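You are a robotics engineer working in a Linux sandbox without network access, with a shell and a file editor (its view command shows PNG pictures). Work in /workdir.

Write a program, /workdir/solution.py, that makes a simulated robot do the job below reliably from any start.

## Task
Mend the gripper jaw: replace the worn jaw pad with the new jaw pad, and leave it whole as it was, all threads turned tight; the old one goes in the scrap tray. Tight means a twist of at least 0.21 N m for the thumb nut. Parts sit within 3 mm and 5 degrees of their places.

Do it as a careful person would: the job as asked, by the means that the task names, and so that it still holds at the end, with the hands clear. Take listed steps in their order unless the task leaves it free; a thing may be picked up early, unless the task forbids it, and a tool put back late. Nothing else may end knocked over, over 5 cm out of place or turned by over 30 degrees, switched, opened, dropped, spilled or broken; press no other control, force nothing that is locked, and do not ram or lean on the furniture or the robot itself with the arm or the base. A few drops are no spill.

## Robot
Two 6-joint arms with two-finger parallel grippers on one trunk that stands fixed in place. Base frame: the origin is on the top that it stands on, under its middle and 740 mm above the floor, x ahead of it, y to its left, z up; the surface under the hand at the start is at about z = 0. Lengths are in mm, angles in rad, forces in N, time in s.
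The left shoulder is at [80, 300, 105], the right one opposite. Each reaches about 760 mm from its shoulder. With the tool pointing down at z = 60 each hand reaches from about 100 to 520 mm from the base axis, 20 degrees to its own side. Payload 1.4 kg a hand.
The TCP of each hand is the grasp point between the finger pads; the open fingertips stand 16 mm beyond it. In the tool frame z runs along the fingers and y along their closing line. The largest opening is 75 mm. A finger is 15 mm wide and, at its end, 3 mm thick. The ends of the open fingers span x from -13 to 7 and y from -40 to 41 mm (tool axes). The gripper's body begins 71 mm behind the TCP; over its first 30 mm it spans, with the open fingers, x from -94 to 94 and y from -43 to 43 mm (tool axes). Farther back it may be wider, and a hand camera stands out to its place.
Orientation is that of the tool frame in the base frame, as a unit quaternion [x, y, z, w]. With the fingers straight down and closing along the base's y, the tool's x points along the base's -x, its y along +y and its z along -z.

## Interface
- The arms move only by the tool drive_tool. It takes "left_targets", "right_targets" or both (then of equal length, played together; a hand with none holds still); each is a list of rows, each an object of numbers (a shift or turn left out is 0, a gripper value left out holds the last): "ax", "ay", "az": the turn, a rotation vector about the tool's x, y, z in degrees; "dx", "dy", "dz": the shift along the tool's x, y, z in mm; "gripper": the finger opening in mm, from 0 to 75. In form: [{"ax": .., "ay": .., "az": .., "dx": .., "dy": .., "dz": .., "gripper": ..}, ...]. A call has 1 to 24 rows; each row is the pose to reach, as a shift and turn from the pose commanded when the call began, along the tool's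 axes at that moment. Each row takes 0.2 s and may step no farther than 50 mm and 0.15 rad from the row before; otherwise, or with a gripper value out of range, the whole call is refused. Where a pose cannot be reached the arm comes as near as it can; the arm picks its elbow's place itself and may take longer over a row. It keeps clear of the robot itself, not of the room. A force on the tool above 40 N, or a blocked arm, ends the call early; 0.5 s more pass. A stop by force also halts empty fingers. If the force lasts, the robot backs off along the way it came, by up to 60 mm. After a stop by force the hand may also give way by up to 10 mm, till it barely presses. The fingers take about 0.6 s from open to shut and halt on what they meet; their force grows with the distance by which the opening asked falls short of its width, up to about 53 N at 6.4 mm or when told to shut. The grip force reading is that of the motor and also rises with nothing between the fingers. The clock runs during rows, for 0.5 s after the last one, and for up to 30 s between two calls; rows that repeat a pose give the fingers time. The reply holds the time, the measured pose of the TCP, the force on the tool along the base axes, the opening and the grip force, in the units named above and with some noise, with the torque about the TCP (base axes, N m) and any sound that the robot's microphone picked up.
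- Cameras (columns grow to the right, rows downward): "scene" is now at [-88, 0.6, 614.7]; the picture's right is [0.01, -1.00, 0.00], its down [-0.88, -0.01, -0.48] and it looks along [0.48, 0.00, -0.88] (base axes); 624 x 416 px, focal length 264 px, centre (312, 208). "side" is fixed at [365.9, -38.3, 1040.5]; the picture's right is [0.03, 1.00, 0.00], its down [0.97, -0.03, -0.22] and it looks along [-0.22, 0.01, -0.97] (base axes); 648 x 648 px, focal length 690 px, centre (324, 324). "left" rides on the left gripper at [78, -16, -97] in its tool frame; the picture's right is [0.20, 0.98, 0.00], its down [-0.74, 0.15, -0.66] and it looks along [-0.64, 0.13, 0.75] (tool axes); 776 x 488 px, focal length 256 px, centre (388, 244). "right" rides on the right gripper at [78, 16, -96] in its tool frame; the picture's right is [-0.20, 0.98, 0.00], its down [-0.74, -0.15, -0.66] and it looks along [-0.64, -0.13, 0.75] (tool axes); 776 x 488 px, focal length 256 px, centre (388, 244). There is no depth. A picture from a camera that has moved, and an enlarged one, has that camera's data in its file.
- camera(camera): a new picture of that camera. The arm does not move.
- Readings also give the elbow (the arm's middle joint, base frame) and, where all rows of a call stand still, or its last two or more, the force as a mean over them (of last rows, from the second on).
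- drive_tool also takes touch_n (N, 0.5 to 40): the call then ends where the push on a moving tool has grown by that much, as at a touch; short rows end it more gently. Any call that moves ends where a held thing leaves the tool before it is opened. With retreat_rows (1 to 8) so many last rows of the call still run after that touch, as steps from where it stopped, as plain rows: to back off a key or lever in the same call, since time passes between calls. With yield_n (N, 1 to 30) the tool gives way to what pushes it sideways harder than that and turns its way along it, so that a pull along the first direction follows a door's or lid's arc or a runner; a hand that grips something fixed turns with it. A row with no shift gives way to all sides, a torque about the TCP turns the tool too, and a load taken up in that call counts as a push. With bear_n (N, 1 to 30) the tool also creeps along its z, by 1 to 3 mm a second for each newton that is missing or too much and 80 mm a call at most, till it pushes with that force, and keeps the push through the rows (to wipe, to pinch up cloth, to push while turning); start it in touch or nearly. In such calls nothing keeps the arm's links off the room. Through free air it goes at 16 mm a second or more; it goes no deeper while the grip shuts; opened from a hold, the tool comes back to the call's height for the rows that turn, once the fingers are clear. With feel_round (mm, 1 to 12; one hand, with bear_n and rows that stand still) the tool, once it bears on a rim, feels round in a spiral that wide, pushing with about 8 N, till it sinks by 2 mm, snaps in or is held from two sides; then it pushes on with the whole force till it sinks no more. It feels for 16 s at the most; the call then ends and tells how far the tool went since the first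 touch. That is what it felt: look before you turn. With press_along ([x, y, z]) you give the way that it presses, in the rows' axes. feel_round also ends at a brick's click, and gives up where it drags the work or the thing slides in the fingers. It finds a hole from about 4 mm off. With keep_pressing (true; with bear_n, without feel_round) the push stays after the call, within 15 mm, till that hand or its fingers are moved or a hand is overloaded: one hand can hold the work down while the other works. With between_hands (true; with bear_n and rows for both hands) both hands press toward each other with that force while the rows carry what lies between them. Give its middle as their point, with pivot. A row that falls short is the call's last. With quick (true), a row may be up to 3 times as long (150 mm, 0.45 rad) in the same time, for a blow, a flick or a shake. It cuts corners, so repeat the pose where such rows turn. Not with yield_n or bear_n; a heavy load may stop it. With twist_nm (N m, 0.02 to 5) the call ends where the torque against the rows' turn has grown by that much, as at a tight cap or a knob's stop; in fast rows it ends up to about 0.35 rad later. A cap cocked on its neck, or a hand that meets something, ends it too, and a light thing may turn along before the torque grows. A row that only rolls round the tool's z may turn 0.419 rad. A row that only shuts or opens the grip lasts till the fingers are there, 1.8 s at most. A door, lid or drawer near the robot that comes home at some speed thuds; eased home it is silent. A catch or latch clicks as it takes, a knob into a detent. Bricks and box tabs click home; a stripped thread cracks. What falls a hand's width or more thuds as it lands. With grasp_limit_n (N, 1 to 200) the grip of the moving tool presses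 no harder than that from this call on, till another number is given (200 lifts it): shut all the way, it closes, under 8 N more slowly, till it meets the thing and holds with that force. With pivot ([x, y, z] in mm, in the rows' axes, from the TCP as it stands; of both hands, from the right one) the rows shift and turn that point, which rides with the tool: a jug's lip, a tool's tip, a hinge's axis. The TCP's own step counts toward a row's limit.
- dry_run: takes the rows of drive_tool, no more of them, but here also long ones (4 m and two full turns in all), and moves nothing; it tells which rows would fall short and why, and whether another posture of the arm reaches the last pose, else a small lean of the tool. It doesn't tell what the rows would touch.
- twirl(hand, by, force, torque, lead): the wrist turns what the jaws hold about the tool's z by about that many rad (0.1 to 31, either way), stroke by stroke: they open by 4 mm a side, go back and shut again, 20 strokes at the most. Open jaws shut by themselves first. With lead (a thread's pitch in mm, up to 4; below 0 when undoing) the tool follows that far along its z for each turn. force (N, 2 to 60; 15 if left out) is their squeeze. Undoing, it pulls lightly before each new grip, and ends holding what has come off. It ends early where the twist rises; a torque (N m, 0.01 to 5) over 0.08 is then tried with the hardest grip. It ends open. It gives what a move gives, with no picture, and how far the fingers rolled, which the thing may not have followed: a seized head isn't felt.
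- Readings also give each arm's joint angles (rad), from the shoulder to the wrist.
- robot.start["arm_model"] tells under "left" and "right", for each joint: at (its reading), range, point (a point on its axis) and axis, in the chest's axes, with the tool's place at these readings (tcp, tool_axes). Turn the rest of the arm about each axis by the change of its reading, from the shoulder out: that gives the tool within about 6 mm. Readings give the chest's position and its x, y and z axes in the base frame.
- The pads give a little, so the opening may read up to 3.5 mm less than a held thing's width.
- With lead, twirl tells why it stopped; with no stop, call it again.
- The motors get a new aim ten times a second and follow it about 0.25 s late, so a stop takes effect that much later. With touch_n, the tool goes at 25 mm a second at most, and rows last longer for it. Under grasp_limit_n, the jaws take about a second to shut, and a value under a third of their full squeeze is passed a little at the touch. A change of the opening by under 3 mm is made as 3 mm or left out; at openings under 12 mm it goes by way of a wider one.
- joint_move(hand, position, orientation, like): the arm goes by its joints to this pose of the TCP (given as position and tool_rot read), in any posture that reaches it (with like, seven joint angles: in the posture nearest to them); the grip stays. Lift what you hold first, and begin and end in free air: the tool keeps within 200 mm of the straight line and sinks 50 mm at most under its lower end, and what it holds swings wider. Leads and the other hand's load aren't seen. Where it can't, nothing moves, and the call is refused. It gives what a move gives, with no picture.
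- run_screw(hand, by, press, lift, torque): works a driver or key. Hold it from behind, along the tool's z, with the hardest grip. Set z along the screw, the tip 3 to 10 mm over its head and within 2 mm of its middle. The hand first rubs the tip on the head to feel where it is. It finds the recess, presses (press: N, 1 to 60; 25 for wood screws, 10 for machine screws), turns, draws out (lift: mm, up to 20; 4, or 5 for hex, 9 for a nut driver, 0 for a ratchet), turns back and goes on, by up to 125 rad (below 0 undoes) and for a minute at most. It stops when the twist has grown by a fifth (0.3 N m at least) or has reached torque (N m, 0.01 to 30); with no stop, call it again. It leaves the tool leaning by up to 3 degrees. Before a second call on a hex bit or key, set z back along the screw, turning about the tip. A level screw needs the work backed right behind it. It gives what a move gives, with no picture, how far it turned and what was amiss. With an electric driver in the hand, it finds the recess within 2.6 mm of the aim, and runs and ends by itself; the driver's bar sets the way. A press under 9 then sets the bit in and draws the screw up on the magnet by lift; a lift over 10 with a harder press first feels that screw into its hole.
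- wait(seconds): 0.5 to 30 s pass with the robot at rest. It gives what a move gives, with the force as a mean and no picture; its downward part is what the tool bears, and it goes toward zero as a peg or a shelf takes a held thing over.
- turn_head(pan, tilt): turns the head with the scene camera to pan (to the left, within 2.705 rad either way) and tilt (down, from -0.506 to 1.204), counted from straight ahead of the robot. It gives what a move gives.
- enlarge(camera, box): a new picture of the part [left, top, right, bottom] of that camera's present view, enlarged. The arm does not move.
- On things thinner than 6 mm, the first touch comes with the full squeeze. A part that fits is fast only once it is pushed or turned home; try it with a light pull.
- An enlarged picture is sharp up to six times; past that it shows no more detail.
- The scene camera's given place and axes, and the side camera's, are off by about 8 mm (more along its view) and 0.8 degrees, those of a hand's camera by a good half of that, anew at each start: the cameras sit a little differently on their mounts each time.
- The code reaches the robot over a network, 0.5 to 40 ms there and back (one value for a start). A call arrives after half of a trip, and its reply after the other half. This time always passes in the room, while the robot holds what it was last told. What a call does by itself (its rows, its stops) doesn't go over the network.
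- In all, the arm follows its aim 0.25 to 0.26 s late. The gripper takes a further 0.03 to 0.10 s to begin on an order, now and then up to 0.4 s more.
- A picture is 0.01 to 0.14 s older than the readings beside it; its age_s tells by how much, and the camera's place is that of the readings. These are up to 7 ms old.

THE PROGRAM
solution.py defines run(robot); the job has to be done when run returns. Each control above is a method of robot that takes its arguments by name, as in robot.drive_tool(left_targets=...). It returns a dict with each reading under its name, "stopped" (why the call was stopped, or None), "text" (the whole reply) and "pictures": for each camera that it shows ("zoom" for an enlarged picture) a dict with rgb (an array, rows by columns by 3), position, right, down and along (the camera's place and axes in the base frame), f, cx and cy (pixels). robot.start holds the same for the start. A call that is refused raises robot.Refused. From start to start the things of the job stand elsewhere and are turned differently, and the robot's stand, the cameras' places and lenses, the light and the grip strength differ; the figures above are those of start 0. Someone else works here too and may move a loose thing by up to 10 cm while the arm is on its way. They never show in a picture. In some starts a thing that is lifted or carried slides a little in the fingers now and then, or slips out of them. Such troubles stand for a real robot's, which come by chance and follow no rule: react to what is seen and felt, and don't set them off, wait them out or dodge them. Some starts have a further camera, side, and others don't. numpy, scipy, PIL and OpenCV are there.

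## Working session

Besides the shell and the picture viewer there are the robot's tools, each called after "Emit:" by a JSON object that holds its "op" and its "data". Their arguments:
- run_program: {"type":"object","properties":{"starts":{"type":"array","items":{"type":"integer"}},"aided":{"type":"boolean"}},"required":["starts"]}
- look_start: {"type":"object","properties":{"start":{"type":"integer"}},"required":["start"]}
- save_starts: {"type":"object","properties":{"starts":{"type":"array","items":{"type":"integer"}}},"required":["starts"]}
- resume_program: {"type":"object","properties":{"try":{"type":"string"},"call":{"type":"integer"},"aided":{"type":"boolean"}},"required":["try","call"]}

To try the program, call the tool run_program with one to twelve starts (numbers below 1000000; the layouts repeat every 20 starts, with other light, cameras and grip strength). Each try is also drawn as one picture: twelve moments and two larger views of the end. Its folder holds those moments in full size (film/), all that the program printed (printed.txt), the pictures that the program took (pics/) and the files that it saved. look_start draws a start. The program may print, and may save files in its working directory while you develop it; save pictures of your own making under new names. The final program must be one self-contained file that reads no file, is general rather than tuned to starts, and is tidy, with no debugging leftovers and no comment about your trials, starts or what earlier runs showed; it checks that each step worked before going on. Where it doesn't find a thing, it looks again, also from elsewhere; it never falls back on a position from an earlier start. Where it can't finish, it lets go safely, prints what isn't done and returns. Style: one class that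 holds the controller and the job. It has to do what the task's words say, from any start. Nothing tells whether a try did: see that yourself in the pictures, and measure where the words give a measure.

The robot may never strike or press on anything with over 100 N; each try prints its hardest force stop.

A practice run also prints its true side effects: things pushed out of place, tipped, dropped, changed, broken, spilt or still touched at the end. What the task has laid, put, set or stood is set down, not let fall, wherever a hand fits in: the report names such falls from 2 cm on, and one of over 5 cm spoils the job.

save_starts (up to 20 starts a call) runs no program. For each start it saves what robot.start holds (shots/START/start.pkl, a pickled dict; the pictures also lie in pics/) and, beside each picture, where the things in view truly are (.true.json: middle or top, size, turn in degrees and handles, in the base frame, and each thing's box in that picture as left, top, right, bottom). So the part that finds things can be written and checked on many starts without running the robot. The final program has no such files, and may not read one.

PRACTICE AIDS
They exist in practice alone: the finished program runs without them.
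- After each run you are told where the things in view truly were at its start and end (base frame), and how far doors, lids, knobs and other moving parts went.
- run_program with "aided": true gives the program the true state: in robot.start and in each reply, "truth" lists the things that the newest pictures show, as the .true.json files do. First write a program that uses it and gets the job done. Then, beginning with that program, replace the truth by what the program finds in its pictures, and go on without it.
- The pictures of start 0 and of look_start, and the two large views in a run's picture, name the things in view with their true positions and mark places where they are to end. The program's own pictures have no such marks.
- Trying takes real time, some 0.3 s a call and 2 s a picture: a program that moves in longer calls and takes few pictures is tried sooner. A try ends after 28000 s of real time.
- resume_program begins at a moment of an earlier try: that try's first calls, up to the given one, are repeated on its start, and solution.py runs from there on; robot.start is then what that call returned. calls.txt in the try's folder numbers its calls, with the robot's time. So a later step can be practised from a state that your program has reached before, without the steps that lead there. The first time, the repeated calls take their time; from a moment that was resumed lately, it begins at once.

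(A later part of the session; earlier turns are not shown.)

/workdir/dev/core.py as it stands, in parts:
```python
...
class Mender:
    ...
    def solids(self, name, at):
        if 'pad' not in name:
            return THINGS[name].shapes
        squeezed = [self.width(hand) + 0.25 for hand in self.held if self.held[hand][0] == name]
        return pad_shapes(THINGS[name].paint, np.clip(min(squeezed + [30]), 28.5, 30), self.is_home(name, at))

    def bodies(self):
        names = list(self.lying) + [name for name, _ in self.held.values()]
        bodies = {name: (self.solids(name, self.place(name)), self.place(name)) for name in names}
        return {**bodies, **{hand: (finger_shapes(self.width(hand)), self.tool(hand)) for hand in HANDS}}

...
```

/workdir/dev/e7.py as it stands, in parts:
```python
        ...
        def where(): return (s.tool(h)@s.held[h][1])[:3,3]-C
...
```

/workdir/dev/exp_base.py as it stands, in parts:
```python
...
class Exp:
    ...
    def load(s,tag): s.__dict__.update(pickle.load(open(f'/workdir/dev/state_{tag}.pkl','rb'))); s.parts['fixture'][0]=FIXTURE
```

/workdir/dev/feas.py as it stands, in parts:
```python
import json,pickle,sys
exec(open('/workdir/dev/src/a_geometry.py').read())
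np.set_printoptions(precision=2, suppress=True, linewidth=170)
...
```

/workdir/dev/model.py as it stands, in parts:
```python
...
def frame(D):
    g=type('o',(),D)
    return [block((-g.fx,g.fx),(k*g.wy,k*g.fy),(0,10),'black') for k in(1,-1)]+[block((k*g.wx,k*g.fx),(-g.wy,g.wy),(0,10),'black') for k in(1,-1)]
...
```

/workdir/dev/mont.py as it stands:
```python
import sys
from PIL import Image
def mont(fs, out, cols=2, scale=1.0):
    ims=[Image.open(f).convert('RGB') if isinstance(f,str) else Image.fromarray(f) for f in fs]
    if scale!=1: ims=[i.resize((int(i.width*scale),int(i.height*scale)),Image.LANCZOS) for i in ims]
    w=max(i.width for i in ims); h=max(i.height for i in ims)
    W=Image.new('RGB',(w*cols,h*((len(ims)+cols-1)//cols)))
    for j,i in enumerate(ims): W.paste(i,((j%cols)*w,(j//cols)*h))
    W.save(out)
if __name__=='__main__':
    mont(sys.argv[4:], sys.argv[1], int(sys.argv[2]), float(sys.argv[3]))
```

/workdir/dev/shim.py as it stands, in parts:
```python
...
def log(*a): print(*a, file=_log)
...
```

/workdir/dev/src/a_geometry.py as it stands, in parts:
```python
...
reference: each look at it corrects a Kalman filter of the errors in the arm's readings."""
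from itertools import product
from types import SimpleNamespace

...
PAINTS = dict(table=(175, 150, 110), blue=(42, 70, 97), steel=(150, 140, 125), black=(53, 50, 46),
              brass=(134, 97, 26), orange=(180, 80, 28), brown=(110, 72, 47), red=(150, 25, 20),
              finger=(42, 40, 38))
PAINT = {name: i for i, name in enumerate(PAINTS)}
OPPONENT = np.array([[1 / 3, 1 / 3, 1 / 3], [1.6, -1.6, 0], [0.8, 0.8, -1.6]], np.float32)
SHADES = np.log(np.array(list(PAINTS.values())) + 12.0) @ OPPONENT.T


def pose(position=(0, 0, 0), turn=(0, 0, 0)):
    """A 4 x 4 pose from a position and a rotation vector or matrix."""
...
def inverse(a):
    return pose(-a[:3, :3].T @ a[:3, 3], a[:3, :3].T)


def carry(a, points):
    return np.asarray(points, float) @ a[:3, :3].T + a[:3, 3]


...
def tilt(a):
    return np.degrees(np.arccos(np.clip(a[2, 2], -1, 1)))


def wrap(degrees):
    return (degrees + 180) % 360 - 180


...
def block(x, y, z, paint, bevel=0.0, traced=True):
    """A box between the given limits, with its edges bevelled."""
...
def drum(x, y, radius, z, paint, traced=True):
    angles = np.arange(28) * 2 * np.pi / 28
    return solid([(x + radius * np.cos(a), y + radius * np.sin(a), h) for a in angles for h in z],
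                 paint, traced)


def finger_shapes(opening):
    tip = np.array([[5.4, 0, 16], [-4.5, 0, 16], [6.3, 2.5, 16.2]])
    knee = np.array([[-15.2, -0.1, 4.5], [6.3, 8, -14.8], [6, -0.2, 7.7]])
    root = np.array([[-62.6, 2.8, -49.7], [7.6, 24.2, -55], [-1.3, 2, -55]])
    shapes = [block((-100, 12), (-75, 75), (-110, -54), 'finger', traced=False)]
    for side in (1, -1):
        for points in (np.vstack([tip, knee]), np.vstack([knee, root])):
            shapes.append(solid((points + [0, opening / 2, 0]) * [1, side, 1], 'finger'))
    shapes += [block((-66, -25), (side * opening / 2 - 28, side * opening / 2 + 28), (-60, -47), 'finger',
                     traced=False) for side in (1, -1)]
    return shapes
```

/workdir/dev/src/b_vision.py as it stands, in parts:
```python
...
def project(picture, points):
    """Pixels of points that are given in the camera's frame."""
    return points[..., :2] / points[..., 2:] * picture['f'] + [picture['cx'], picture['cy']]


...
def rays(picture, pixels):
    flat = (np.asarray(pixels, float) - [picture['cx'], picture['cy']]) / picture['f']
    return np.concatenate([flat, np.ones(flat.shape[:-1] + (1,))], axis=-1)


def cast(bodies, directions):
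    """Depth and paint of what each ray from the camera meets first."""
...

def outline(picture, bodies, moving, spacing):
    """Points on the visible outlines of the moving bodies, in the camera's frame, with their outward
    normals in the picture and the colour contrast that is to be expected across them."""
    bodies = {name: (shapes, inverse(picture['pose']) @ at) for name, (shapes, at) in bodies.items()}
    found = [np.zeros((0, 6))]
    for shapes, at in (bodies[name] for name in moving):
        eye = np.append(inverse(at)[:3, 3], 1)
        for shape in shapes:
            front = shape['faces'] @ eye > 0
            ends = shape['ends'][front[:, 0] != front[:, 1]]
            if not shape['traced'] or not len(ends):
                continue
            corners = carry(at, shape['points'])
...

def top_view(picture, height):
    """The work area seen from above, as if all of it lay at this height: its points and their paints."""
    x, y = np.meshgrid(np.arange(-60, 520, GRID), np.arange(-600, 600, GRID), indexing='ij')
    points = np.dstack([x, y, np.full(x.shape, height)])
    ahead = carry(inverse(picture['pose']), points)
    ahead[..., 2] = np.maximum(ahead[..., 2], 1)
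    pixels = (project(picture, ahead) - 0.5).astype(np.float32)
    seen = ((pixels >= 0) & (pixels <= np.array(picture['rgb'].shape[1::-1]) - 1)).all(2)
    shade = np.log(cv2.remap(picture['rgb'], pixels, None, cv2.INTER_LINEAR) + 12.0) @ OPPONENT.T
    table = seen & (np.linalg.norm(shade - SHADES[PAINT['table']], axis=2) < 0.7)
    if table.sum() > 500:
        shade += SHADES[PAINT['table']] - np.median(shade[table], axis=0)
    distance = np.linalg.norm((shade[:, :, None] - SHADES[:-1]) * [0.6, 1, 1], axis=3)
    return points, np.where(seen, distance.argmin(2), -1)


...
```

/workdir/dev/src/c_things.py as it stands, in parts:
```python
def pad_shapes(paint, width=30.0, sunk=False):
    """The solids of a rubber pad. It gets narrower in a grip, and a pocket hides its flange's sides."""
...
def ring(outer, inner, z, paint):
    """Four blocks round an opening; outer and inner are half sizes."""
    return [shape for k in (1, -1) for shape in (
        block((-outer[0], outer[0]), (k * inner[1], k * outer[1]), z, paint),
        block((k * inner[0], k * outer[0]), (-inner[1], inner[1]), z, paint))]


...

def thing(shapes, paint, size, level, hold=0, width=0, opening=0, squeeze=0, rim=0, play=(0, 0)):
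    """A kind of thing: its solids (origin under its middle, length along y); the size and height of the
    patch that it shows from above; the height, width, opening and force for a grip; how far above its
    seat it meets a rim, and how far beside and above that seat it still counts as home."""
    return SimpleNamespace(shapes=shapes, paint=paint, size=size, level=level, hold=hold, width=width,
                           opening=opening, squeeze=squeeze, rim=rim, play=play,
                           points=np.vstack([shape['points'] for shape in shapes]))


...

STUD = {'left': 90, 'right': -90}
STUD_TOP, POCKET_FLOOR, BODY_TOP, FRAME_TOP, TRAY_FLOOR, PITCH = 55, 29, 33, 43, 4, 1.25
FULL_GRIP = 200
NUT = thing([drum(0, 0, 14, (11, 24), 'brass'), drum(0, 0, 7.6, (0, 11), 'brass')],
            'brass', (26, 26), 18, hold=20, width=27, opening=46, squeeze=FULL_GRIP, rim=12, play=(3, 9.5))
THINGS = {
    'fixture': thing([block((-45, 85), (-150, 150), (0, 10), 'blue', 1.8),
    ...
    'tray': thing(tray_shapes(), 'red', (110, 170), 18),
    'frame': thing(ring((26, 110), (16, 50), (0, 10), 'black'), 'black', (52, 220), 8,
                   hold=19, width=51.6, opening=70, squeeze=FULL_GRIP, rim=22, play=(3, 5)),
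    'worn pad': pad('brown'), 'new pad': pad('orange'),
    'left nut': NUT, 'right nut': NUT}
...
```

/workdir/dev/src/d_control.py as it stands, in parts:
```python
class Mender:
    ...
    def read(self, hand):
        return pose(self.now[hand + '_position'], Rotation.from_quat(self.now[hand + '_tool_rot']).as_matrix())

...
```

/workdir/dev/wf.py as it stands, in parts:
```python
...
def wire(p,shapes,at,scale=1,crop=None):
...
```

```bash
cd /workdir/dev; cat src/f_*.py
```

```text
    # ---- Handling

    def facings(self, hand, name, at, grasp):
        """The poses that look alike for a thing, each with how easily the hand reaches it with this grasp."""
        for turn in range(0, 360, 60 if THINGS[name] is NUT else 180):
            tool = at @ spin(turn) @ grasp
            ease = min(self.ease(hand, tool), self.ease(hand, raised(tool, 35)) + 0.05, 0.35)
            yield at @ spin(turn), ease + 0.01 * np.cos(np.radians(heading(tool) - self.bearing(hand, at[:3, 3]) - 180))

    def facing(self, hand, name, at, grasp):
        return max(self.facings(hand, name, at, grasp), key=lambda option: option[1])

    def plan(self, name, goal):
        """The hands and grasps that reach a thing, first those that also reach its goal most easily."""
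        kind, options = THINGS[name], []
        leans, shifts = (0,) if kind is NUT else (0, 10, -10, 20, -20, 28), (0, 39, -39) if 'pad' in name else (0,)
        for hand, lean, shift in product(HANDS, leans, shifts):
            grasp = downward((0, shift, kind.hold), 90, lean)
            onward = 1 if goal is None else 0 if shift else max(0, self.facing(hand, name, goal, grasp)[1])
            for start, ease in self.facings(hand, name, self.lying[name], grasp):
                if ease > -0.1:
                    far = np.linalg.norm(self.base(hand) - start[:2, 3])
                    merit = min(ease, onward, 0.32) + ease / 100 - abs(lean) / 300 - abs(shift) / 100 - far / 50000
                    options.append((merit, hand, start, grasp))
        return [option[1:] for option in sorted(options, key=lambda option: -option[0])]

    def free_spot(self, name, grasps):
        """A clear place on the table, near the thing's seat, that these hands reach with these grasps."""
        depth = self.lying['fixture'][0, 3] + 150
        floor = np.zeros((350, 700), np.uint8)
        floor[50:int(depth / 2) + 50, 100:600] = 1
        outlines = [self.corners(other)[:, :2] for other in self.lying]
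        outlines += [drum(0, 0, 50, (0, 1), 'black')['points'][:, :2]]
        outlines += [self.base(hand) + [[-50, -120], [-50, 120], [70, 120], [70, -120]] for hand in HANDS]
        for points in outlines:
            cv2.fillConvexPoly(floor, cv2.convexHull(((points + [100, 700])[:, ::-1] / 2).astype(np.int32)), 0)
        clear = 2 * cv2.distanceTransform(floor, cv2.DIST_L2, 5)
        near = carry(self.lying['fixture'], (-95, 2 * SEATS[name][1], 0))
        width, length = THINGS[name].size
        cover = np.array([(x, y, 0) for x in np.linspace(-width, width, 3) / 2
                          for y in np.linspace(-length, length, 9) / 2])
        spots = []
        for yaw in (0,) if THINGS[name] is NUT else (0, 30, -30, 60, -60, 90):
            turned = carry(spin(yaw), cover)[:, :2]
            for x, y in product(np.arange(100, depth, 10), np.arange(-440, 441, 20)):
                room = clear[tuple(((turned + [x + 100, y + 700]) / 2).astype(int).T)].min()
                if room > 12 and all(np.linalg.norm(self.base(hand) - [x, y]) < 480 for hand in grasps):
                    spots.append((np.hypot(x - near[0], y - near[1]) + abs(yaw) + 6 * max(0, 35 - room), x, y, yaw))
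        for least in (0.3, 0.15):
            for _, x, y, yaw in sorted(spots):
                spot = pose((x, y, 0)) @ spin(yaw)
                if all(self.facing(hand, name, spot, grasp)[1] > least for hand, grasp in grasps.items()):
                    return spot
        raise RuntimeError(f'there is no room to lay the {name} aside')

    def gripped(self, hand, name):
        return -6 < self.width(hand) - THINGS[name].width < 3

    def release(self, hand, name):
        self.grip(hand, THINGS[name].opening)

    def take_hold(self, hand, name):
        """Notes a thing as held: midway between the fingers and square to them."""
        self.held[hand] = (name, squared(inverse(self.tool(hand)) @ self.lying.pop(name)))

    def holding(self, hand):
        return self.tool(hand) @ self.held[hand][1]

    def check_hold(self, hand):
        """Measures anew how the thing sits in the fingers."""
        name, offset = self.held[hand]
        if not self.gripped(hand, name):
            raise RuntimeError(f'the {name} has slipped out of the fingers')
        pictures = self.look(hand, name)
        at = self.tool(hand) @ squared(offset)
        share, at = self.match(name, pictures, [(raised(at, -sag), (0.4, slide, slide, slide / 50, 0.003, 0.003))
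                                                for sag, slide in ((0, 2.5), (5, 7))])
        if share > 0.55:
            self.held[hand] = (name, inverse(self.tool(hand)) @ at)

    def pick(self, name, goal):
        """Grips a lying thing, looking at it on the way; returns the hand that holds it."""
        for margin, (hand, start, grasp) in product((10, 5, 0), self.plan(name, goal)):
            self.use(hand)
            if abs(self.width(hand) - THINGS[name].opening) > 3:
                self.release(hand, name)
            if self.reaches(hand, start @ grasp, margin):
                break
        else:
            raise RuntimeError(f'the {name} is out of reach')
        self.lying[name] = start
        seated = self.is_home(name, start)
        self.cruise(hand, raised(start @ grasp, 45))
        for height, sigma in ((22, WIDE), (0, NEAR), (0, NEAR)):
            if not self.refit(name, self.look(hand, name), SEATED if seated else sigma):
                raise RuntimeError(f'the {name} is not where it was')
            if not self.settle(hand, raised(self.lying[name] @ grasp, height), 1 + height / 10, 3, touch_n=20):
                raise RuntimeError(f'something is in the way to the {name}')
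        for height in (2, 4, None):
            self.grip(hand, 0, THINGS[name].squeeze)
            if self.gripped(hand, name):
                self.take_hold(hand, name)
                return hand
            if height is None or self.width(hand) < THINGS[name].width:
                raise RuntimeError(f'the fingers missed the {name}')
            self.release(hand, name)
            self.settle(hand, raised(self.lying[name] @ grasp, height), 0.7)

    def suits(self, hand, goal):
        """Whether the hand reaches a goal with the thing as it holds it, and holds it near its middle."""
        name, offset = self.held[hand]
        return abs(inverse(offset)[1, 3]) < 20 and self.facing(hand, name, goal, inverse(offset))[1] > 0

    def bring(self, hand, goal):
        """Carries the held thing over its goal; returns the goal as the hand will meet it."""
        name, offset = self.held[hand]
        goal = self.facing(hand, name, goal, inverse(offset))[0]
        if self.cruise(hand, raised(goal, STUD_TOP + CLEARANCE - goal[2, 3]) @ inverse(offset)):
            raise RuntimeError(f'the way with the {name} was cut short')
        return goal

    def hover(self, hand, goal, within, tries):
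        """Brings the held thing to a pose by sight."""
        for _ in range(tries):
            self.check_hold(hand)
            miss = gap(self.holding(hand), goal)
            if np.linalg.norm(miss[:3] * [1, 1, 0.4]) < within and np.degrees(np.linalg.norm(miss[3:])) < within:
                break
            if not self.settle(hand, goal @ inverse(self.held[hand][1]), within * 0.7, touch_n=15):
                raise RuntimeError(f'the {self.held[hand][0]} met something on its way down')

    def let_go(self, hand):
        self.unload(hand)
        name = self.held[hand][0]
        self.lying[name] = self.holding(hand)
        del self.held[hand]
        self.release(hand, name)

    def set_down(self, hand, goal):
        """Lowers the held thing till the table or the tray bears it, and lets go."""
        name = self.held[hand][0]
        self.hover(hand, raised(goal, 14), 3, 3)
        self.press(hand, 3)
        if self.holding(hand)[2, 3] > goal[2, 3] + 8 or not self.gripped(hand, name):
            raise RuntimeError(f'the {name} did not come down on its place')
        self.let_go(hand)

    def lay_aside(self, hand, goal):
        """Sets the held thing on the table, where a hand can take it on to its goal."""
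        name, offset = self.held[hand]
        grasps = {hand: inverse(offset)}
        if goal is not None:
            plain = downward((0, 0, THINGS[name].hold), 90)
            grasps.setdefault(max(HANDS, key=lambda other: self.facing(other, name, goal, plain)[1]), plain)
        self.set_down(hand, self.bring(hand, self.free_spot(name, grasps)))

    def discard(self, hand, goal):
        """Sets the held thing down in the tray, which it looks at from above."""
        turn = inverse(goal) @ self.bring(hand, goal)
        if not self.refit('tray', self.look(hand, 'tray'), WIDE):
            raise RuntimeError('the tray is not where it was')
        self.set_down(hand, self.destination(self.held[hand][0], 'tray') @ turn)

    def is_home(self, name, at):
        miss = carry(inverse(self.seat(name)), at[:3, 3])
        return np.abs(miss[:2]).max() < THINGS[name].play[0] and miss[2] < THINGS[name].play[1]

    def insert(self, hand, goal):
        """Fits the held thing on its seat, feeling round where it meets a rim, or else lays it aside."""
        name = self.held[hand][0]
        goal = self.bring(hand, goal)
        above = raised(goal, THINGS[name].rim + 5)
        for _ in range(4):
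            self.hover(hand, above, 1.1, 4)
            for options in ({}, {'feel_round': 5}):
                self.press(hand, 5, **options)
                self.check_hold(hand)
                if self.is_home(name, self.holding(hand)):
                    self.let_go(hand)
                    self.lying[name] = raised(goal, max(0, self.lying[name][2, 3] - goal[2, 3] - 3))
                    return
            self.unload(hand)
            self.rise(hand, (above @ inverse(self.held[hand][1]))[2, 3] + 3, touch_n=15)
        self.lay_aside(hand, goal)
```

```bash
cd /workdir/dev; cat src/g_*.py src/h_*.py; cat shim.py; cat x8.py
```

```text
    # ---- The thumb nuts

    def on_stud(self, side, height, roll):
        """The tool's pose for a nut at this height of a stud, rolled from the middle of its range."""
        point = carry(self.lying['fixture'], (0, STUD[side], height + NUT.hold))
        return downward(point, self.bearing(side, point) + 180 + roll)

    def roll(self, side):
        tool = self.tool(side)
        return wrap(heading(tool) - self.bearing(side, tool[:3, 3]) - 180)

    def twist(self, side):
        return self.now[side + '_moment'][2]

    def nut_height(self, side):
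        """Looks at a nut on its stud and tells how high it is."""
        name = side + ' nut'
        pictures = self.look(side, name)
        self.lying[name] = raised(self.seat(name), self.lying[name][2, 3] - FRAME_TOP)
        for leeway in (1.5, 6):
            if self.refit(name, pictures, (0.7, 0.7, leeway, 0.01, 0.01, 0.001)):
                return self.lying[name][2, 3]
        raise RuntimeError(f'the {name} is not seen on its stud')

    def stroke(self, side, height, to, lead=PITCH, **options):
        """Rolls the hand about a stud, following its thread."""
        roll = self.roll(side)
        turns = np.linspace(0, to - roll, 2 + int(abs(to - roll) / 8.3))[1:]
        return self.follow(side, [self.on_stud(side, height + lead * turn / 360, roll + turn) for turn in turns],
                           **options)

    def grip_nut(self, side, roll):
        """Takes a new grip on a nut on its stud, at this roll; tells how high the nut is."""
        name = side + ' nut'
        height = self.lying[name][2, 3]
        self.release(side, name)
        if np.linalg.norm(gap(self.tool(side), self.on_stud(side, height, 0))[:3]) < 8:
            self.stroke(side, height, roll, lead=0)
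        else:
            self.cruise(side, self.on_stud(side, CRUISE - NUT.hold, roll))
        for _ in range(3):
            height = self.nut_height(side)
            goal = self.on_stud(side, height, roll)
            miss = np.linalg.norm(gap(self.tool(side), goal)[:3])
            self.settle(side, goal, 1, 3)
            if miss < 8:
                break
        self.grip(side, 0)
        if not self.gripped(side, name):
            raise RuntimeError(f'the fingers missed the {name}')
        return height

    def unscrew(self, side):
        """Undoes a nut stroke by stroke, till a light pull lifts it off."""
        name = side + ' nut'
        for _ in range(24):
            height = self.grip_nut(side, -SWEEP)
            self.stroke(side, height, SWEEP)
            if height > THREAD_START - 1.5 and self.gripped(side, name):
                start = self.tool(side)
                self.line(side, raised(start, 12), stride=2, touch_n=9)
                if self.tool(side)[2, 3] > start[2, 3] + 6 and self.gripped(side, name):
                    self.lying[name] = self.tool(side) @ inverse(downward((0, 0, NUT.hold), 90))
                    self.take_hold(side, name)
                    return
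                self.line(side, start)
        raise RuntimeError(f'the {name} does not come off')

    def run_down(self, side):
        """Turns a nut down its stud till it meets the frame; tells the twist that it reads while it runs free."""
        drags = []
        for _ in range(24):
            height = self.grip_nut(side, SWEEP)
            push = {'bear_n': 2} if height > THREAD_START - 2 else {}
            if not self.stroke(side, height, -SWEEP, twist_nm=0.2, **push):
                drags.append(self.twist(side))
            elif height < FRAME_TOP + 2:
                self.release(side, side + ' nut')
                return np.median(drags) if drags else 0.1
        raise RuntimeError(f'the {side} nut does not run down its stud')

    def tighten(self, side, drag):
        """Turns a nut on in small steps, reading the twist at rest, till it is well above the one asked for."""
        name, firmest = side + ' nut', 0
        for _ in range(4):
            self.grip_nut(side, SWEEP)
            while firmest < FIRM and self.gripped(side, name) and self.roll(side) > -SWEEP:
                self.rows(side, [spin(5 if firmest < TIGHT else 2.5)] * 5)
                firmest = max(firmest, self.twist(side) - drag)
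            self.release(side, name)
            if firmest >= FIRM:
                break
        if firmest < TIGHT + 0.05:
            raise RuntimeError(f'the {name} does not get tight')
        return firmest

    # ---- The job

    def in_place(self, name, where):
        if name not in self.lying:
            return False
        if where == 'seat':
            return self.is_home(name, self.lying[name])
        if where == 'tray':
            return (np.abs(carry(inverse(self.lying['tray']), self.corners(name).mean(0))) < (45, 75, 30)).all()
        return self.corners(name)[:, 2].min() < 8

    def destination(self, name, where):
        if where == 'tray':
            return self.lying['tray'] @ pose((0, 0, TRAY_FLOOR))
        return self.seat(name) if where == 'seat' else None

    def take(self, name, goal):
        """Takes a thing up; a nut on a stud is undone first."""
        if THINGS[name] is NUT and self.is_home(name, self.lying[name]):
            hand = name.split()[0]
            self.use(hand)
            self.unscrew(hand)
        else:
            hand = self.pick(name, goal)
        self.rise(hand, self.carrying_height(hand))

    def move(self, name, where):
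        """Takes a thing to the table, the tray or its seat, or as near as one grip allows."""
        goal = self.destination(name, where)
        if not self.held:
            self.take(name, goal)
        hand, = self.held
        self.use(hand)
        self.check_hold(hand)
        if goal is None or not self.suits(hand, goal):
            self.lay_aside(hand, goal)
        else:
            (self.insert if where == 'seat' else self.discard)(hand, goal)
        self.rise(hand, self.tool(hand)[2, 3] + 30)
        if not self.refit(name, self.look(hand, name), least=0.4 if where == 'tray' else 0.55):
            raise RuntimeError(f'the {name} is not where it was put')

    def recover(self, name):
        """Draws the hand back after a mishap, and finds out anew where everything is."""
        hand = self.active
        if hand in self.held and not self.gripped(hand, name):
            self.lying[name] = self.holding(hand)
            del self.held[hand]
        if hand is not None:
            self.unload(hand)
            if hand not in self.held:
                self.release(hand, name)
            self.rise(hand, self.carrying_height(hand), touch_n=15)
            self.rest(hand)
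        self.review()
        if name in self.lying:
            self.find(name)

    def transfer(self, name, where):
        """Moves a thing till it is seen where it belongs."""
        for _ in range(8):
            try:
                self.move(name, where)
            except RuntimeError as mishap:
                print(f'Trying again: {mishap}.')
                self.recover(name)
            if self.in_place(name, where):
                return
        raise RuntimeError(f'the {name} could not be brought to the {where}')

    def mend(self):
        self.survey()
        for hand in HANDS:
            self.transfer(hand + ' nut', 'table')
        self.transfer('frame', 'table')
        self.transfer('worn pad', 'tray')
        self.transfer('new pad', 'seat')
        self.transfer('frame', 'seat')
        drag = {}
        for hand in HANDS:
            self.transfer(hand + ' nut', 'seat')
            self.use(hand)
            drag[hand] = self.run_down(hand)
        for hand in ('right', 'left', 'right'):
            self.use(hand)
            print(hand, self.tighten(hand, drag[hand]))
        self.rest(self.active)


# ======== development shim ========
import pickle, time, sys, traceback, os
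np.set_printoptions(precision=2, suppress=True, linewidth=190)
_fit = fit
_log = open('log.txt', 'w', buffering=1)
def log(*a): print(*a, file=_log)
TRUE = {'frame': 'clamp frame', 'worn pad': 'worn jaw pad', 'new pad': 'new jaw pad', 'left nut': 'thumb nut', 'right nut': 'thumb nut', 'tray': 'scrap tray'}
DEV = None
def fit(pictures, bodies, moving, frame, sigma):
    m, sh, db = _fit(pictures, bodies, moving, frame, sigma)
    e = gap(frame, m @ frame); at = m @ bodies[moving[0]][1]
    extra = ''
    if moving[0] in TRUE and DEV:
        p = THINGS[moving[0]].points; c = carry(at, (0, 0, 13 if 'pad' in moving[0] else p[:, 2].max() / 2))
        extra = f' centre {c} tilt {np.degrees(at[:2,2])} yaw {heading(at):.1f} {DEV.truth(moving[0], c)}'
    log(f'      [{DEV.n}] fit {moving[0]} share {sh:.2f} moved {e[:3]} {np.degrees(e[3:])} sd {np.sqrt(np.diag(db))[:3]}{extra}')
    if DEV.keep:
        pickle.dump(([{k: (cv2.imencode('.jpg', v, [1, 96])[1] if k == 'rgb' else v) for k, v in p.items() if k != 'blurred'} for p in pictures], {k: (v[1], DEV.width(k) if k in HANDS else None) for k, v in bodies.items()}, moving, frame, sigma, m, sh, DEV.tr),
                    open(f'fit_{DEV.n:04d}_{DEV.k}_{moving[0].replace(" ", "_")}.pkl', 'wb')); DEV.k += 1
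    return m, sh, db
class Dev(Mender):
    keep = True
    def __init__(s, robot, state=None):
        global DEV
        DEV = s; s.n = 0; s.k = 0; s.tr = None
        if state:
            s.__dict__.update(pickle.load(open(state, 'rb'))); s.robot = robot
            if 'left_position' in robot.start: s.now = robot.start
        else: super().__init__(robot)
    def truth(s, name, c=None):
        t = s.tr; t = t['things'] if isinstance(t, dict) else t
        l = [(x['centre'], x['yaw'], x['tilt']) for x in t or [] if x['name'] == TRUE[name]]
        if c is not None and l: l = min(l, key=lambda x: np.linalg.norm(np.array(x[0]) - c))
        return f'TRUE {l}' if l else ''
    def call(s, control, **kw):
        s.n += 1; s.k = 0
        r = super().call(control, **kw)
        if r.get('truth'): s.tr = r['truth']
        if control not in ('camera', 'enlarge'):
            h = 'left' if 'left_targets' in kw else 'right' if 'right_targets' in kw else kw.get('hand', s.active or 'left')
            rows = kw.get(h + '_targets', []); opt = {k: v for k, v in kw.items() if not k.endswith('_targets')}
            if rows and 'gripper' in rows[-1]: opt['g'] = rows[-1]['gripper']
            ex = ' | '.join(l[:150] for l in r['text'].split('\n') if l and not l.startswith(('left_', 'right_', 'chest', 'head', 't:', 'left joints', 'right joints')))
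            if 'left_position' in r:
                t = s.tool(h); fr = sys._getframe(1); names = []
                while fr and len(names) < 4:
                    if fr.f_code.co_name not in ('rows', 'follow', 'call', '<genexpr>', '<lambda>'): names.append(fr.f_code.co_name)
                    fr = fr.f_back
                log(f'{s.n} t{r["t"]:.0f} {"<".join(names[:3])} {h[0]} x{len(rows)} {opt or ""} at {t[:3,3]} yaw {heading(t):.0f} F {r[h+"_force"]} M {r[h+"_moment"]} w {r[h+"_gripper_width"]} {ex}')
            else: log(s.n, control, ex)
        return r
    def mark(s, tag):
        d = {k: v for k, v in s.__dict__.items() if k != 'robot'}; d['now'] = dict(s.now, pictures=None)
        pickle.dump(d, open(f'state_{tag}.pkl', 'wb')); log(f'#### {tag} at call {s.n}')
    def transfer(s, name, where):
        s.mark('before_' + name.replace(' ', '_') + '_' + where)
        return super().transfer(name, where)
    def run_down(s, side):
        s.mark('before_run_' + side)
        r = super().run_down(side); log('>>>> drag', side, r); return r
    def tighten(s, side, drag):
        s.mark('before_tighten_' + side + str(s.n))
        r = super().tighten(side, drag); log('>>>> tight', side, r); return r
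    def recover(s, name):
        log('!!!! mishap', name, sys.exc_info()[1]); s.mark(f'mishap{s.n}')
        super().recover(name); log('!!!! after recover', s.place(name)[:3, 3], s.truth(name))
    def anchor(s):
        a = s.lying['fixture'][:2, 3].copy(); super().anchor(); log('>>>> anchor', a, s.lying['fixture'][:2, 3], s.truth('frame'), s.error['left'][8:10])
def run(robot):
    s=Dev(robot)
    try: s.mend()
    except RuntimeError as e:
        log('!!!!',e); print('FAILED',e); s.mark('fail')
        for c in ('scene','left','right'): s.snap(c)
        log(s.tr)
```

```bash
cd /workdir/dev; rm -rf src_old2; cp -r src src_old2; cat x10.py; cat x11.py; cat vf.py; ls /workdir/runs; du -sh /workdir/runs; df -h /workdir | tail -1; python - <<'E'
import pickle
s=pickle.load(open('/workdir/shots/0/start.pkl','rb'))
print(s['arm_model']['left'])
E
```

```text
def run(robot):
    s=Dev(robot)
    s.survey()
    if abs(s.lying['new pad'][0,3])<100:
        try:
            s.mark('surveyed'); s.transfer('new pad','table')
        except RuntimeError as e: log('!!!!',e)
def run(robot):
    s=Dev(robot); s.keep=False; s.anchor=lambda:None
    s.survey(); name='new pad'; ev=[]; tt=0
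    try:
        for k in range(22):
            try:
                if not s.held: s.take(name,None); tt-=s.now['t']
                hand,=s.held; z0=inverse(s.held[hand][1])[2,3]
                s.check_hold(hand); z1=inverse(s.held[hand][1])[2,3]
                if z1-z0>2.5: ev.append(f'slide {z1-z0:.1f} k{k} t{s.now["t"]:.0f}')
                if z1>29:
                    s.lay_aside(hand,None); tt+=s.now['t']; s.rise(hand,CRUISE); continue
                sg=np.sign(s.base(hand)[1]); s.use(hand)
                s.bring(hand,pose((260,sg*(330 if k%2 else 230),0))@spin(90*0))
            except RuntimeError as e:
                ev.append(f'{e} k{k} t{s.now["t"]:.0f}'); s.recover(name); ev.append(s.truth(name))
    except RuntimeError as e: ev.append('END '+str(e))
    log('>>>> events',ev,s.now['t'])
"""vf.py RUN scale cols n[:k][w] ... : shows saved fits (zoom picture; w = whole) with outlines; r = raw"""
import sys,glob,pickle
from core import *
from mont import mont
np.set_printoptions(precision=2, suppress=True, linewidth=170)
def loadfit(f):
    ps,b,mv,fr,sg,m,sh,tr=pickle.load(open(f,'rb'))
    for p in ps: p['rgb']=cv2.imdecode(p['rgb'],1)
    b={k:(finger_shapes(w) if k in HANDS else THINGS[k].shapes,a) for k,(a,w) in b.items()}
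    return ps,b,mv,fr,sg,m,sh,tr
def overlay(p,b,mv,col=(0,255,0)):
    im=p['rgb'].copy(); X,n,c=outline(p,b,mv,5)
    for u in project(p,X): cv2.circle(im,tuple(((u-.5)*16).astype(int)),12,col,-1,cv2.LINE_AA,4)
    return im
if __name__=='__main__':
    run=sys.argv[1]; ims=[]
    for a in sys.argv[4:]:
        r=run
        if '/' in a: r,a=a.split('/')
        t=a.rstrip('wr'); n,k=(t.split(':')+['*'])[:2]
        f=sorted(glob.glob(f'/workdir/runs/{r}/fit_{int(n):04d}_{k}_*'))[-1]
        ps,b,mv,fr,sg,m,sh,tr=loadfit(f); b={k:(s,m@x if k in mv else x) for k,(s,x) in b.items()}
        p=ps[0] if 'w' in a else ps[-1]
        im=p['rgb'].copy() if 'r' in a else overlay(p,b,mv)
        cv2.putText(im,f.split('/')[-1][4:-4]+' %.2f'%sh,(5,18),0,.6,(255,255,0),2); ims.append(im)
    mont(ims,'/tmp/a.png',int(sys.argv[3]),float(sys.argv[2]))
002_start0
003_start0
004_start0
004_start3
005_start0
006_start0
007_start0
008_start0
009_start0
010_start0
010_start13
010_start15
010_start5
010_start7
010_start9
011_start0
011_start5
011_start7
011_start9
012_start0
012_start9
013_start0
014_start0
015_start0
016_start0
017_start0
018_start0
018_start1
018_start11
018_start13
018_start5
018_start6
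018_start7
018_start9
019_start0
020_start0
021_start5
022_start0
022_start1
022_start11
022_start13
022_start5
022_start6
022_start7
022_start9
023_start11
023_start25
023_start45
023_start5
024_start5
025_start11
025_start21
025_start22
025_start23
025_start24
025_start26
025_start28
025_start30
025_start32
025_start36
025_start38
025_start5
3.8G	/workdir/runs
/dev/vda        252G  5.4G   76G   7% /
{'at': [0.00663, 0.44698, 0.0, 1.32837, 1.38422, 1.56382, 0.00576], 'range': [[-2.58309, 3.01942], [-1.53589, 2.05949], [0.0, 0.0], [0.03491, 3.05433], [-1.53589, 1.53589], [0.03491, 3.10669], [-2.05949, 2.05949]], 'point': [[60.0, 300.0, -40.9], [80.0, 299.8, 0.0], [80.0, 299.8, 0.0], [194.1, 299.1, 238.1], [446.2, 297.4, 247.1], [484.3, 297.2, 172.4], [444.2, 297.2, 137.8]], 'axis': [[0.0, 0.0, -1.0], [0.0067, 1.0, 0.0], [0.0, 0.0, 0.0], [0.0067, 1.0, 0.0], [0.0067, 1.0, 0.0], [0.9998, -0.0067, -0.0179], [0.018, 0.0069, 0.9998]], 'slides': [False, False, False, False, False, False, False], 'tcp': [397.9, 296.3, 7.6], 'tool_axes': [[-0.9998, 0.0008, 0.018], [0.0007, 1.0, -0.0069], [-0.018, -0.0069, -0.9998]]}
```

```bash
cd /workdir/dev/src && python - <<'E'
import re
def sub(f, old, new, cnt=1):
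    s=open(f).read()
    assert s.count(old)>=1, (f, old[:60])
    if cnt==1: assert s.count(old)==1, (f, old[:60], s.count(old))
    open(f,'w').write(s.replace(old,new))

# ---------- geometry
sub('a_geometry.py', '''def wrap(degrees):''', '''def slant(tool):
    """How far a tool's fingers point away from straight down, in degrees."""
    return 180 - tilt(tool)


def wrap(degrees):''')
sub('a_geometry.py', '''def finger_shapes(opening):''', '''def wire(shapes, spacing):
    """Points along the edges of some solids."""
    points = np.vstack([np.linspace(a, b, 2 + int(np.linalg.norm(a - b) / spacing))
                        for shape in shapes for a, b in shape['points'][shape['ends']]])
    return points[np.unique((points / spacing).round(), axis=0, return_index=True)[1]]


def cells(points):
    """The places of points in a map of the work area that has a cell for each millimetre."""
    return np.clip(points[..., :2] + MAP_ORIGIN, 0, np.array(MAP_SIZE) - 1).astype(np.int32)


def lookup(chart, points):
    return chart[tuple(np.moveaxis(cells(points), -1, 0))]


def headroom(relief, points):
    """How far a set of points stays above a map of heights."""
    return (points[..., 2] - lookup(relief, points)).min(-1)


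@lru_cache
def hand_points(opening):
    """Points on the edges of the fingers and, with a margin, of the gripper's body."""
    fingers = wire([shape for shape in finger_shapes(opening) if shape['traced']], 3)
    return np.vstack([fingers, wire([block((-98, 98), (-47, 47), (-105, -67), 'finger')], 6)])


def finger_shapes(opening):''')
sub('a_geometry.py', '''from itertools import product
''', '''from functools import lru_cache
from itertools import product
''')
sub('a_geometry.py', '''SHADES = np.log(np.array(list(PAINTS.values())) + 12.0) @ OPPONENT.T
''', '''SHADES = np.log(np.array(list(PAINTS.values())) + 12.0) @ OPPONENT.T
MAP_ORIGIN, MAP_SIZE = (100, 700), (750, 1400)
''')

# ---------- vision
sub('b_vision.py', '''    bodies = {name: (shapes, inverse(picture['pose']) @ at) for name, (shapes, at) in bodies.items()}
    found = [np.zeros((0, 6))]''', '''    bodies = in_view(picture, bodies)
    found = [np.zeros((0, 6))]''')
sub('b_vision.py', '''def outline(picture, bodies, moving, spacing):''', '''def in_view(picture, bodies):
    """Some bodies, and the hands as they stood for a picture, in the camera's frame."""
    return {name: (shapes, inverse(picture['pose']) @ at)
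            for name, (shapes, at) in {**picture['hands'], **bodies}.items()}


def outline(picture, bodies, moving, spacing):''')
sub('b_vision.py', '''def top_view(picture, height):''', '''def classify(rgb):
    """The paint of each pixel, with the table as the measure of the light."""
    shade = np.log(rgb + 12.0) @ OPPONENT.T
    table = np.linalg.norm(shade - SHADES[PAINT['table']], axis=2) < 0.7
    if table.sum() > 500:
        shade += SHADES[PAINT['table']] - np.median(shade[table], axis=0)
    return np.linalg.norm((shade[:, :, None] - SHADES[:-1]) * [0.6, 1, 1], axis=3).argmin(2)


def top_view(picture, height):''')
sub('b_vision.py', '''    shade = np.log(cv2.remap(picture['rgb'], pixels, None, cv2.INTER_LINEAR) + 12.0) @ OPPONENT.T
    table = seen & (np.linalg.norm(shade - SHADES[PAINT['table']], axis=2) < 0.7)
    if table.sum() > 500:
        shade += SHADES[PAINT['table']] - np.median(shade[table], axis=0)
    distance = np.linalg.norm((shade[:, :, None] - SHADES[:-1]) * [0.6, 1, 1], axis=3)
    return points, np.where(seen, distance.argmin(2), -1)
''', '''    return points, np.where(seen, classify(cv2.remap(picture['rgb'], pixels, None, cv2.INTER_LINEAR)), -1)
''')
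s=open('b_vision.py').read().rstrip('\n')+'''


def silhouette(picture, bodies, paint):
    """A measure for points that are meant to lie on a thing of this paint: 1 where the picture shows
    that paint, down to -1 at a given distance from it, and 0 where known bodies hide them."""
    small = cv2.resize(picture['rgb'], None, fx=1 / 3, fy=1 / 3, interpolation=cv2.INTER_AREA)
    height, width = small.shape[:2]
    pixels = 3 * np.dstack(np.meshgrid(np.arange(width), np.arange(height))).reshape(-1, 2) + 1.5
    depth, known = (x.reshape(height, width) for x in cast(in_view(picture, bodies), rays(picture, pixels)))
    other = (classify(small) != PAINT[paint]) | (known == PAINT[paint]) | (known == PAINT['finger'])
    away = np.minimum(cv2.distanceTransform(other.astype(np.uint8), cv2.DIST_L2, 3) * 3 / picture['f'], 1)
    away, depth = np.pad(away, 1), np.pad(depth, 1)

    def measure(points, distance):
        ahead = carry(inverse(picture['pose']), points)
        column, row = np.moveaxis(np.clip(project(picture, ahead) / 3 + 1, 0, [width + 1, height + 1]), -1, 0)
        cell, far = (row.astype(int), column.astype(int)), ahead[..., 2]
        return np.where(far < depth[cell] + 4, 1 - 2 * np.minimum(away[cell] * far / distance, 1), 0)
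    return measure


def likely_poses(silhouettes, relief, kind, near):
    """The poses in which a thing fits into its silhouettes and rests on something, with their scores.

    Each is sought by hill climbing from poses that lie another way up; the best comes first."""
    random, points, found = np.random.default_rng(0), kind.wire - kind.core, []
    arms = np.hypot(*np.abs(points).max(0)[[[1, 0, 0], [2, 2, 1]]])
    relief = cv2.erode(relief, np.ones((5, 5)))
    for roll in np.radians((0, 45, 90, 135, 180)):
        turns = Rotation.from_euler('yxz', random.normal((roll, 0, 0), (0.25, 0.15, 9), (600, 3)))
        places = random.normal(near, (20, 20, 0), (600, 3))
        places[:, 2] -= headroom(relief, points @ turns.inv().as_matrix() + places[:, None])
        for stride in np.geomspace(10, 0.5, 14):
            clouds = points @ turns.inv().as_matrix() + places[:, None]
            score = np.mean([measure(clouds, 3 + 2 * stride).mean(1) for measure in silhouettes], axis=0)
            score -= np.minimum(np.abs(headroom(relief, clouds)), 12) / 80
            parents = np.repeat(np.argsort(-score)[:10], 24)
            steps = random.normal(0, stride, (240, 6)) * random.random((240, 1)) * (np.arange(240) % 24 > 0)[:, None]
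            places, turns = places[parents] + steps[:, :3], turns[parents] * Rotation.from_rotvec(steps[:, 3:] / arms)
        found.append((score.max(), pose(places[0], turns[0].as_matrix()) @ pose(-kind.core)))
    return sorted(found, key=lambda option: -option[0])


'''
open('b_vision.py','w').write(s)

# ---------- things
s=open('c_things.py').read()
a=s.index('def thing('); b=s.index("STUD = {")
s=s[:a]+'''def thing(shapes, paint, size, level, **handling):
    """A kind of thing: its solids (origin under its middle, length along y), and the paint, size and
    height of the patch that it shows from above."""
    return SimpleNamespace(shapes=shapes, paint=paint, size=size, level=level, **handling,
                           points=np.vstack([shape['points'] for shape in shapes]))


def part(shapes, paint, size, level, core, hold, sides, leans, shifts, squeeze, steepest, rim, play):
    """A kind of thing that is handled.

    core, hold: the heights of the middle of a grip, and of the TCP in a plain grip from above
    sides: the width between the fingers, for each turn of the grip about the thing's length
    leans, shifts: the turns of the grip about its closing line, and its places along the length
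    squeeze, steepest: the force of the grip, and the hand's largest slant while it lays the thing down
    rim, play: how far above its seat it meets a rim; how far beside and above that seat it is still home"""
    return thing(shapes, paint, size, level, wire=wire(shapes, max(size) / 25 + 3), core=np.array([0, 0, core]),
                 hold=hold, sides=sides, leans=leans, shifts=shifts, squeeze=squeeze, steepest=steepest,
                 rim=rim, play=play)


def pad(paint):
    return part(pad_shapes(paint), paint, (44, 112), 12, core=13, hold=22.5, sides={0: 29, 90: 25, -90: 25, 178: 43},
                leans=LEANS, shifts=(0, 39, -39), squeeze=35, steepest=55, rim=4, play=(1.9, 3.3))


'''+s[b:]
s=s.replace('''FULL_GRIP = 200
NUT = thing([drum(0, 0, 14, (11, 24), 'brass'), drum(0, 0, 7.6, (0, 11), 'brass')],
            'brass', (26, 26), 18, hold=20, width=27, opening=46, squeeze=FULL_GRIP, rim=12, play=(3, 9.5))
''','''FULL_GRIP, SPARE_WIDTH = 200, 17
LEANS = (0, 10, -10, 20, -20, 28)
NUT = part([drum(0, 0, 14, (11, 24), 'brass'), drum(0, 0, 7.6, (0, 11), 'brass')], 'brass', (26, 26), 18,
           core=17.5, hold=20, sides={0: 27}, leans=range(-175, 180, 5), shifts=(0,), squeeze=FULL_GRIP,
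           steepest=40, rim=12, play=(3, 9.5))
''')
s=s.replace('''    'frame': thing(ring((26, 110), (16, 50), (0, 10), 'black'), 'black', (52, 220), 8,
                   hold=19, width=51.6, opening=70, squeeze=FULL_GRIP, rim=22, play=(3, 5)),
''','''    'frame': part(ring((26, 110), (16, 50), (0, 10), 'black'), 'black', (52, 220), 8,
                  core=5, hold=19, sides={0: 52, 90: 10, -90: 10}, leans=LEANS, shifts=(0, 30, -30, 70, -70),
                  squeeze=FULL_GRIP, steepest=55, rim=22, play=(3, 5)),
''')
open('c_things.py','w').write(s)
E
grep -n "opening\|\.width\b\|gripped\|release" d_*.py e_*.py f_*.py g_*.py h_*.py | wc -l
```

```text
29
```

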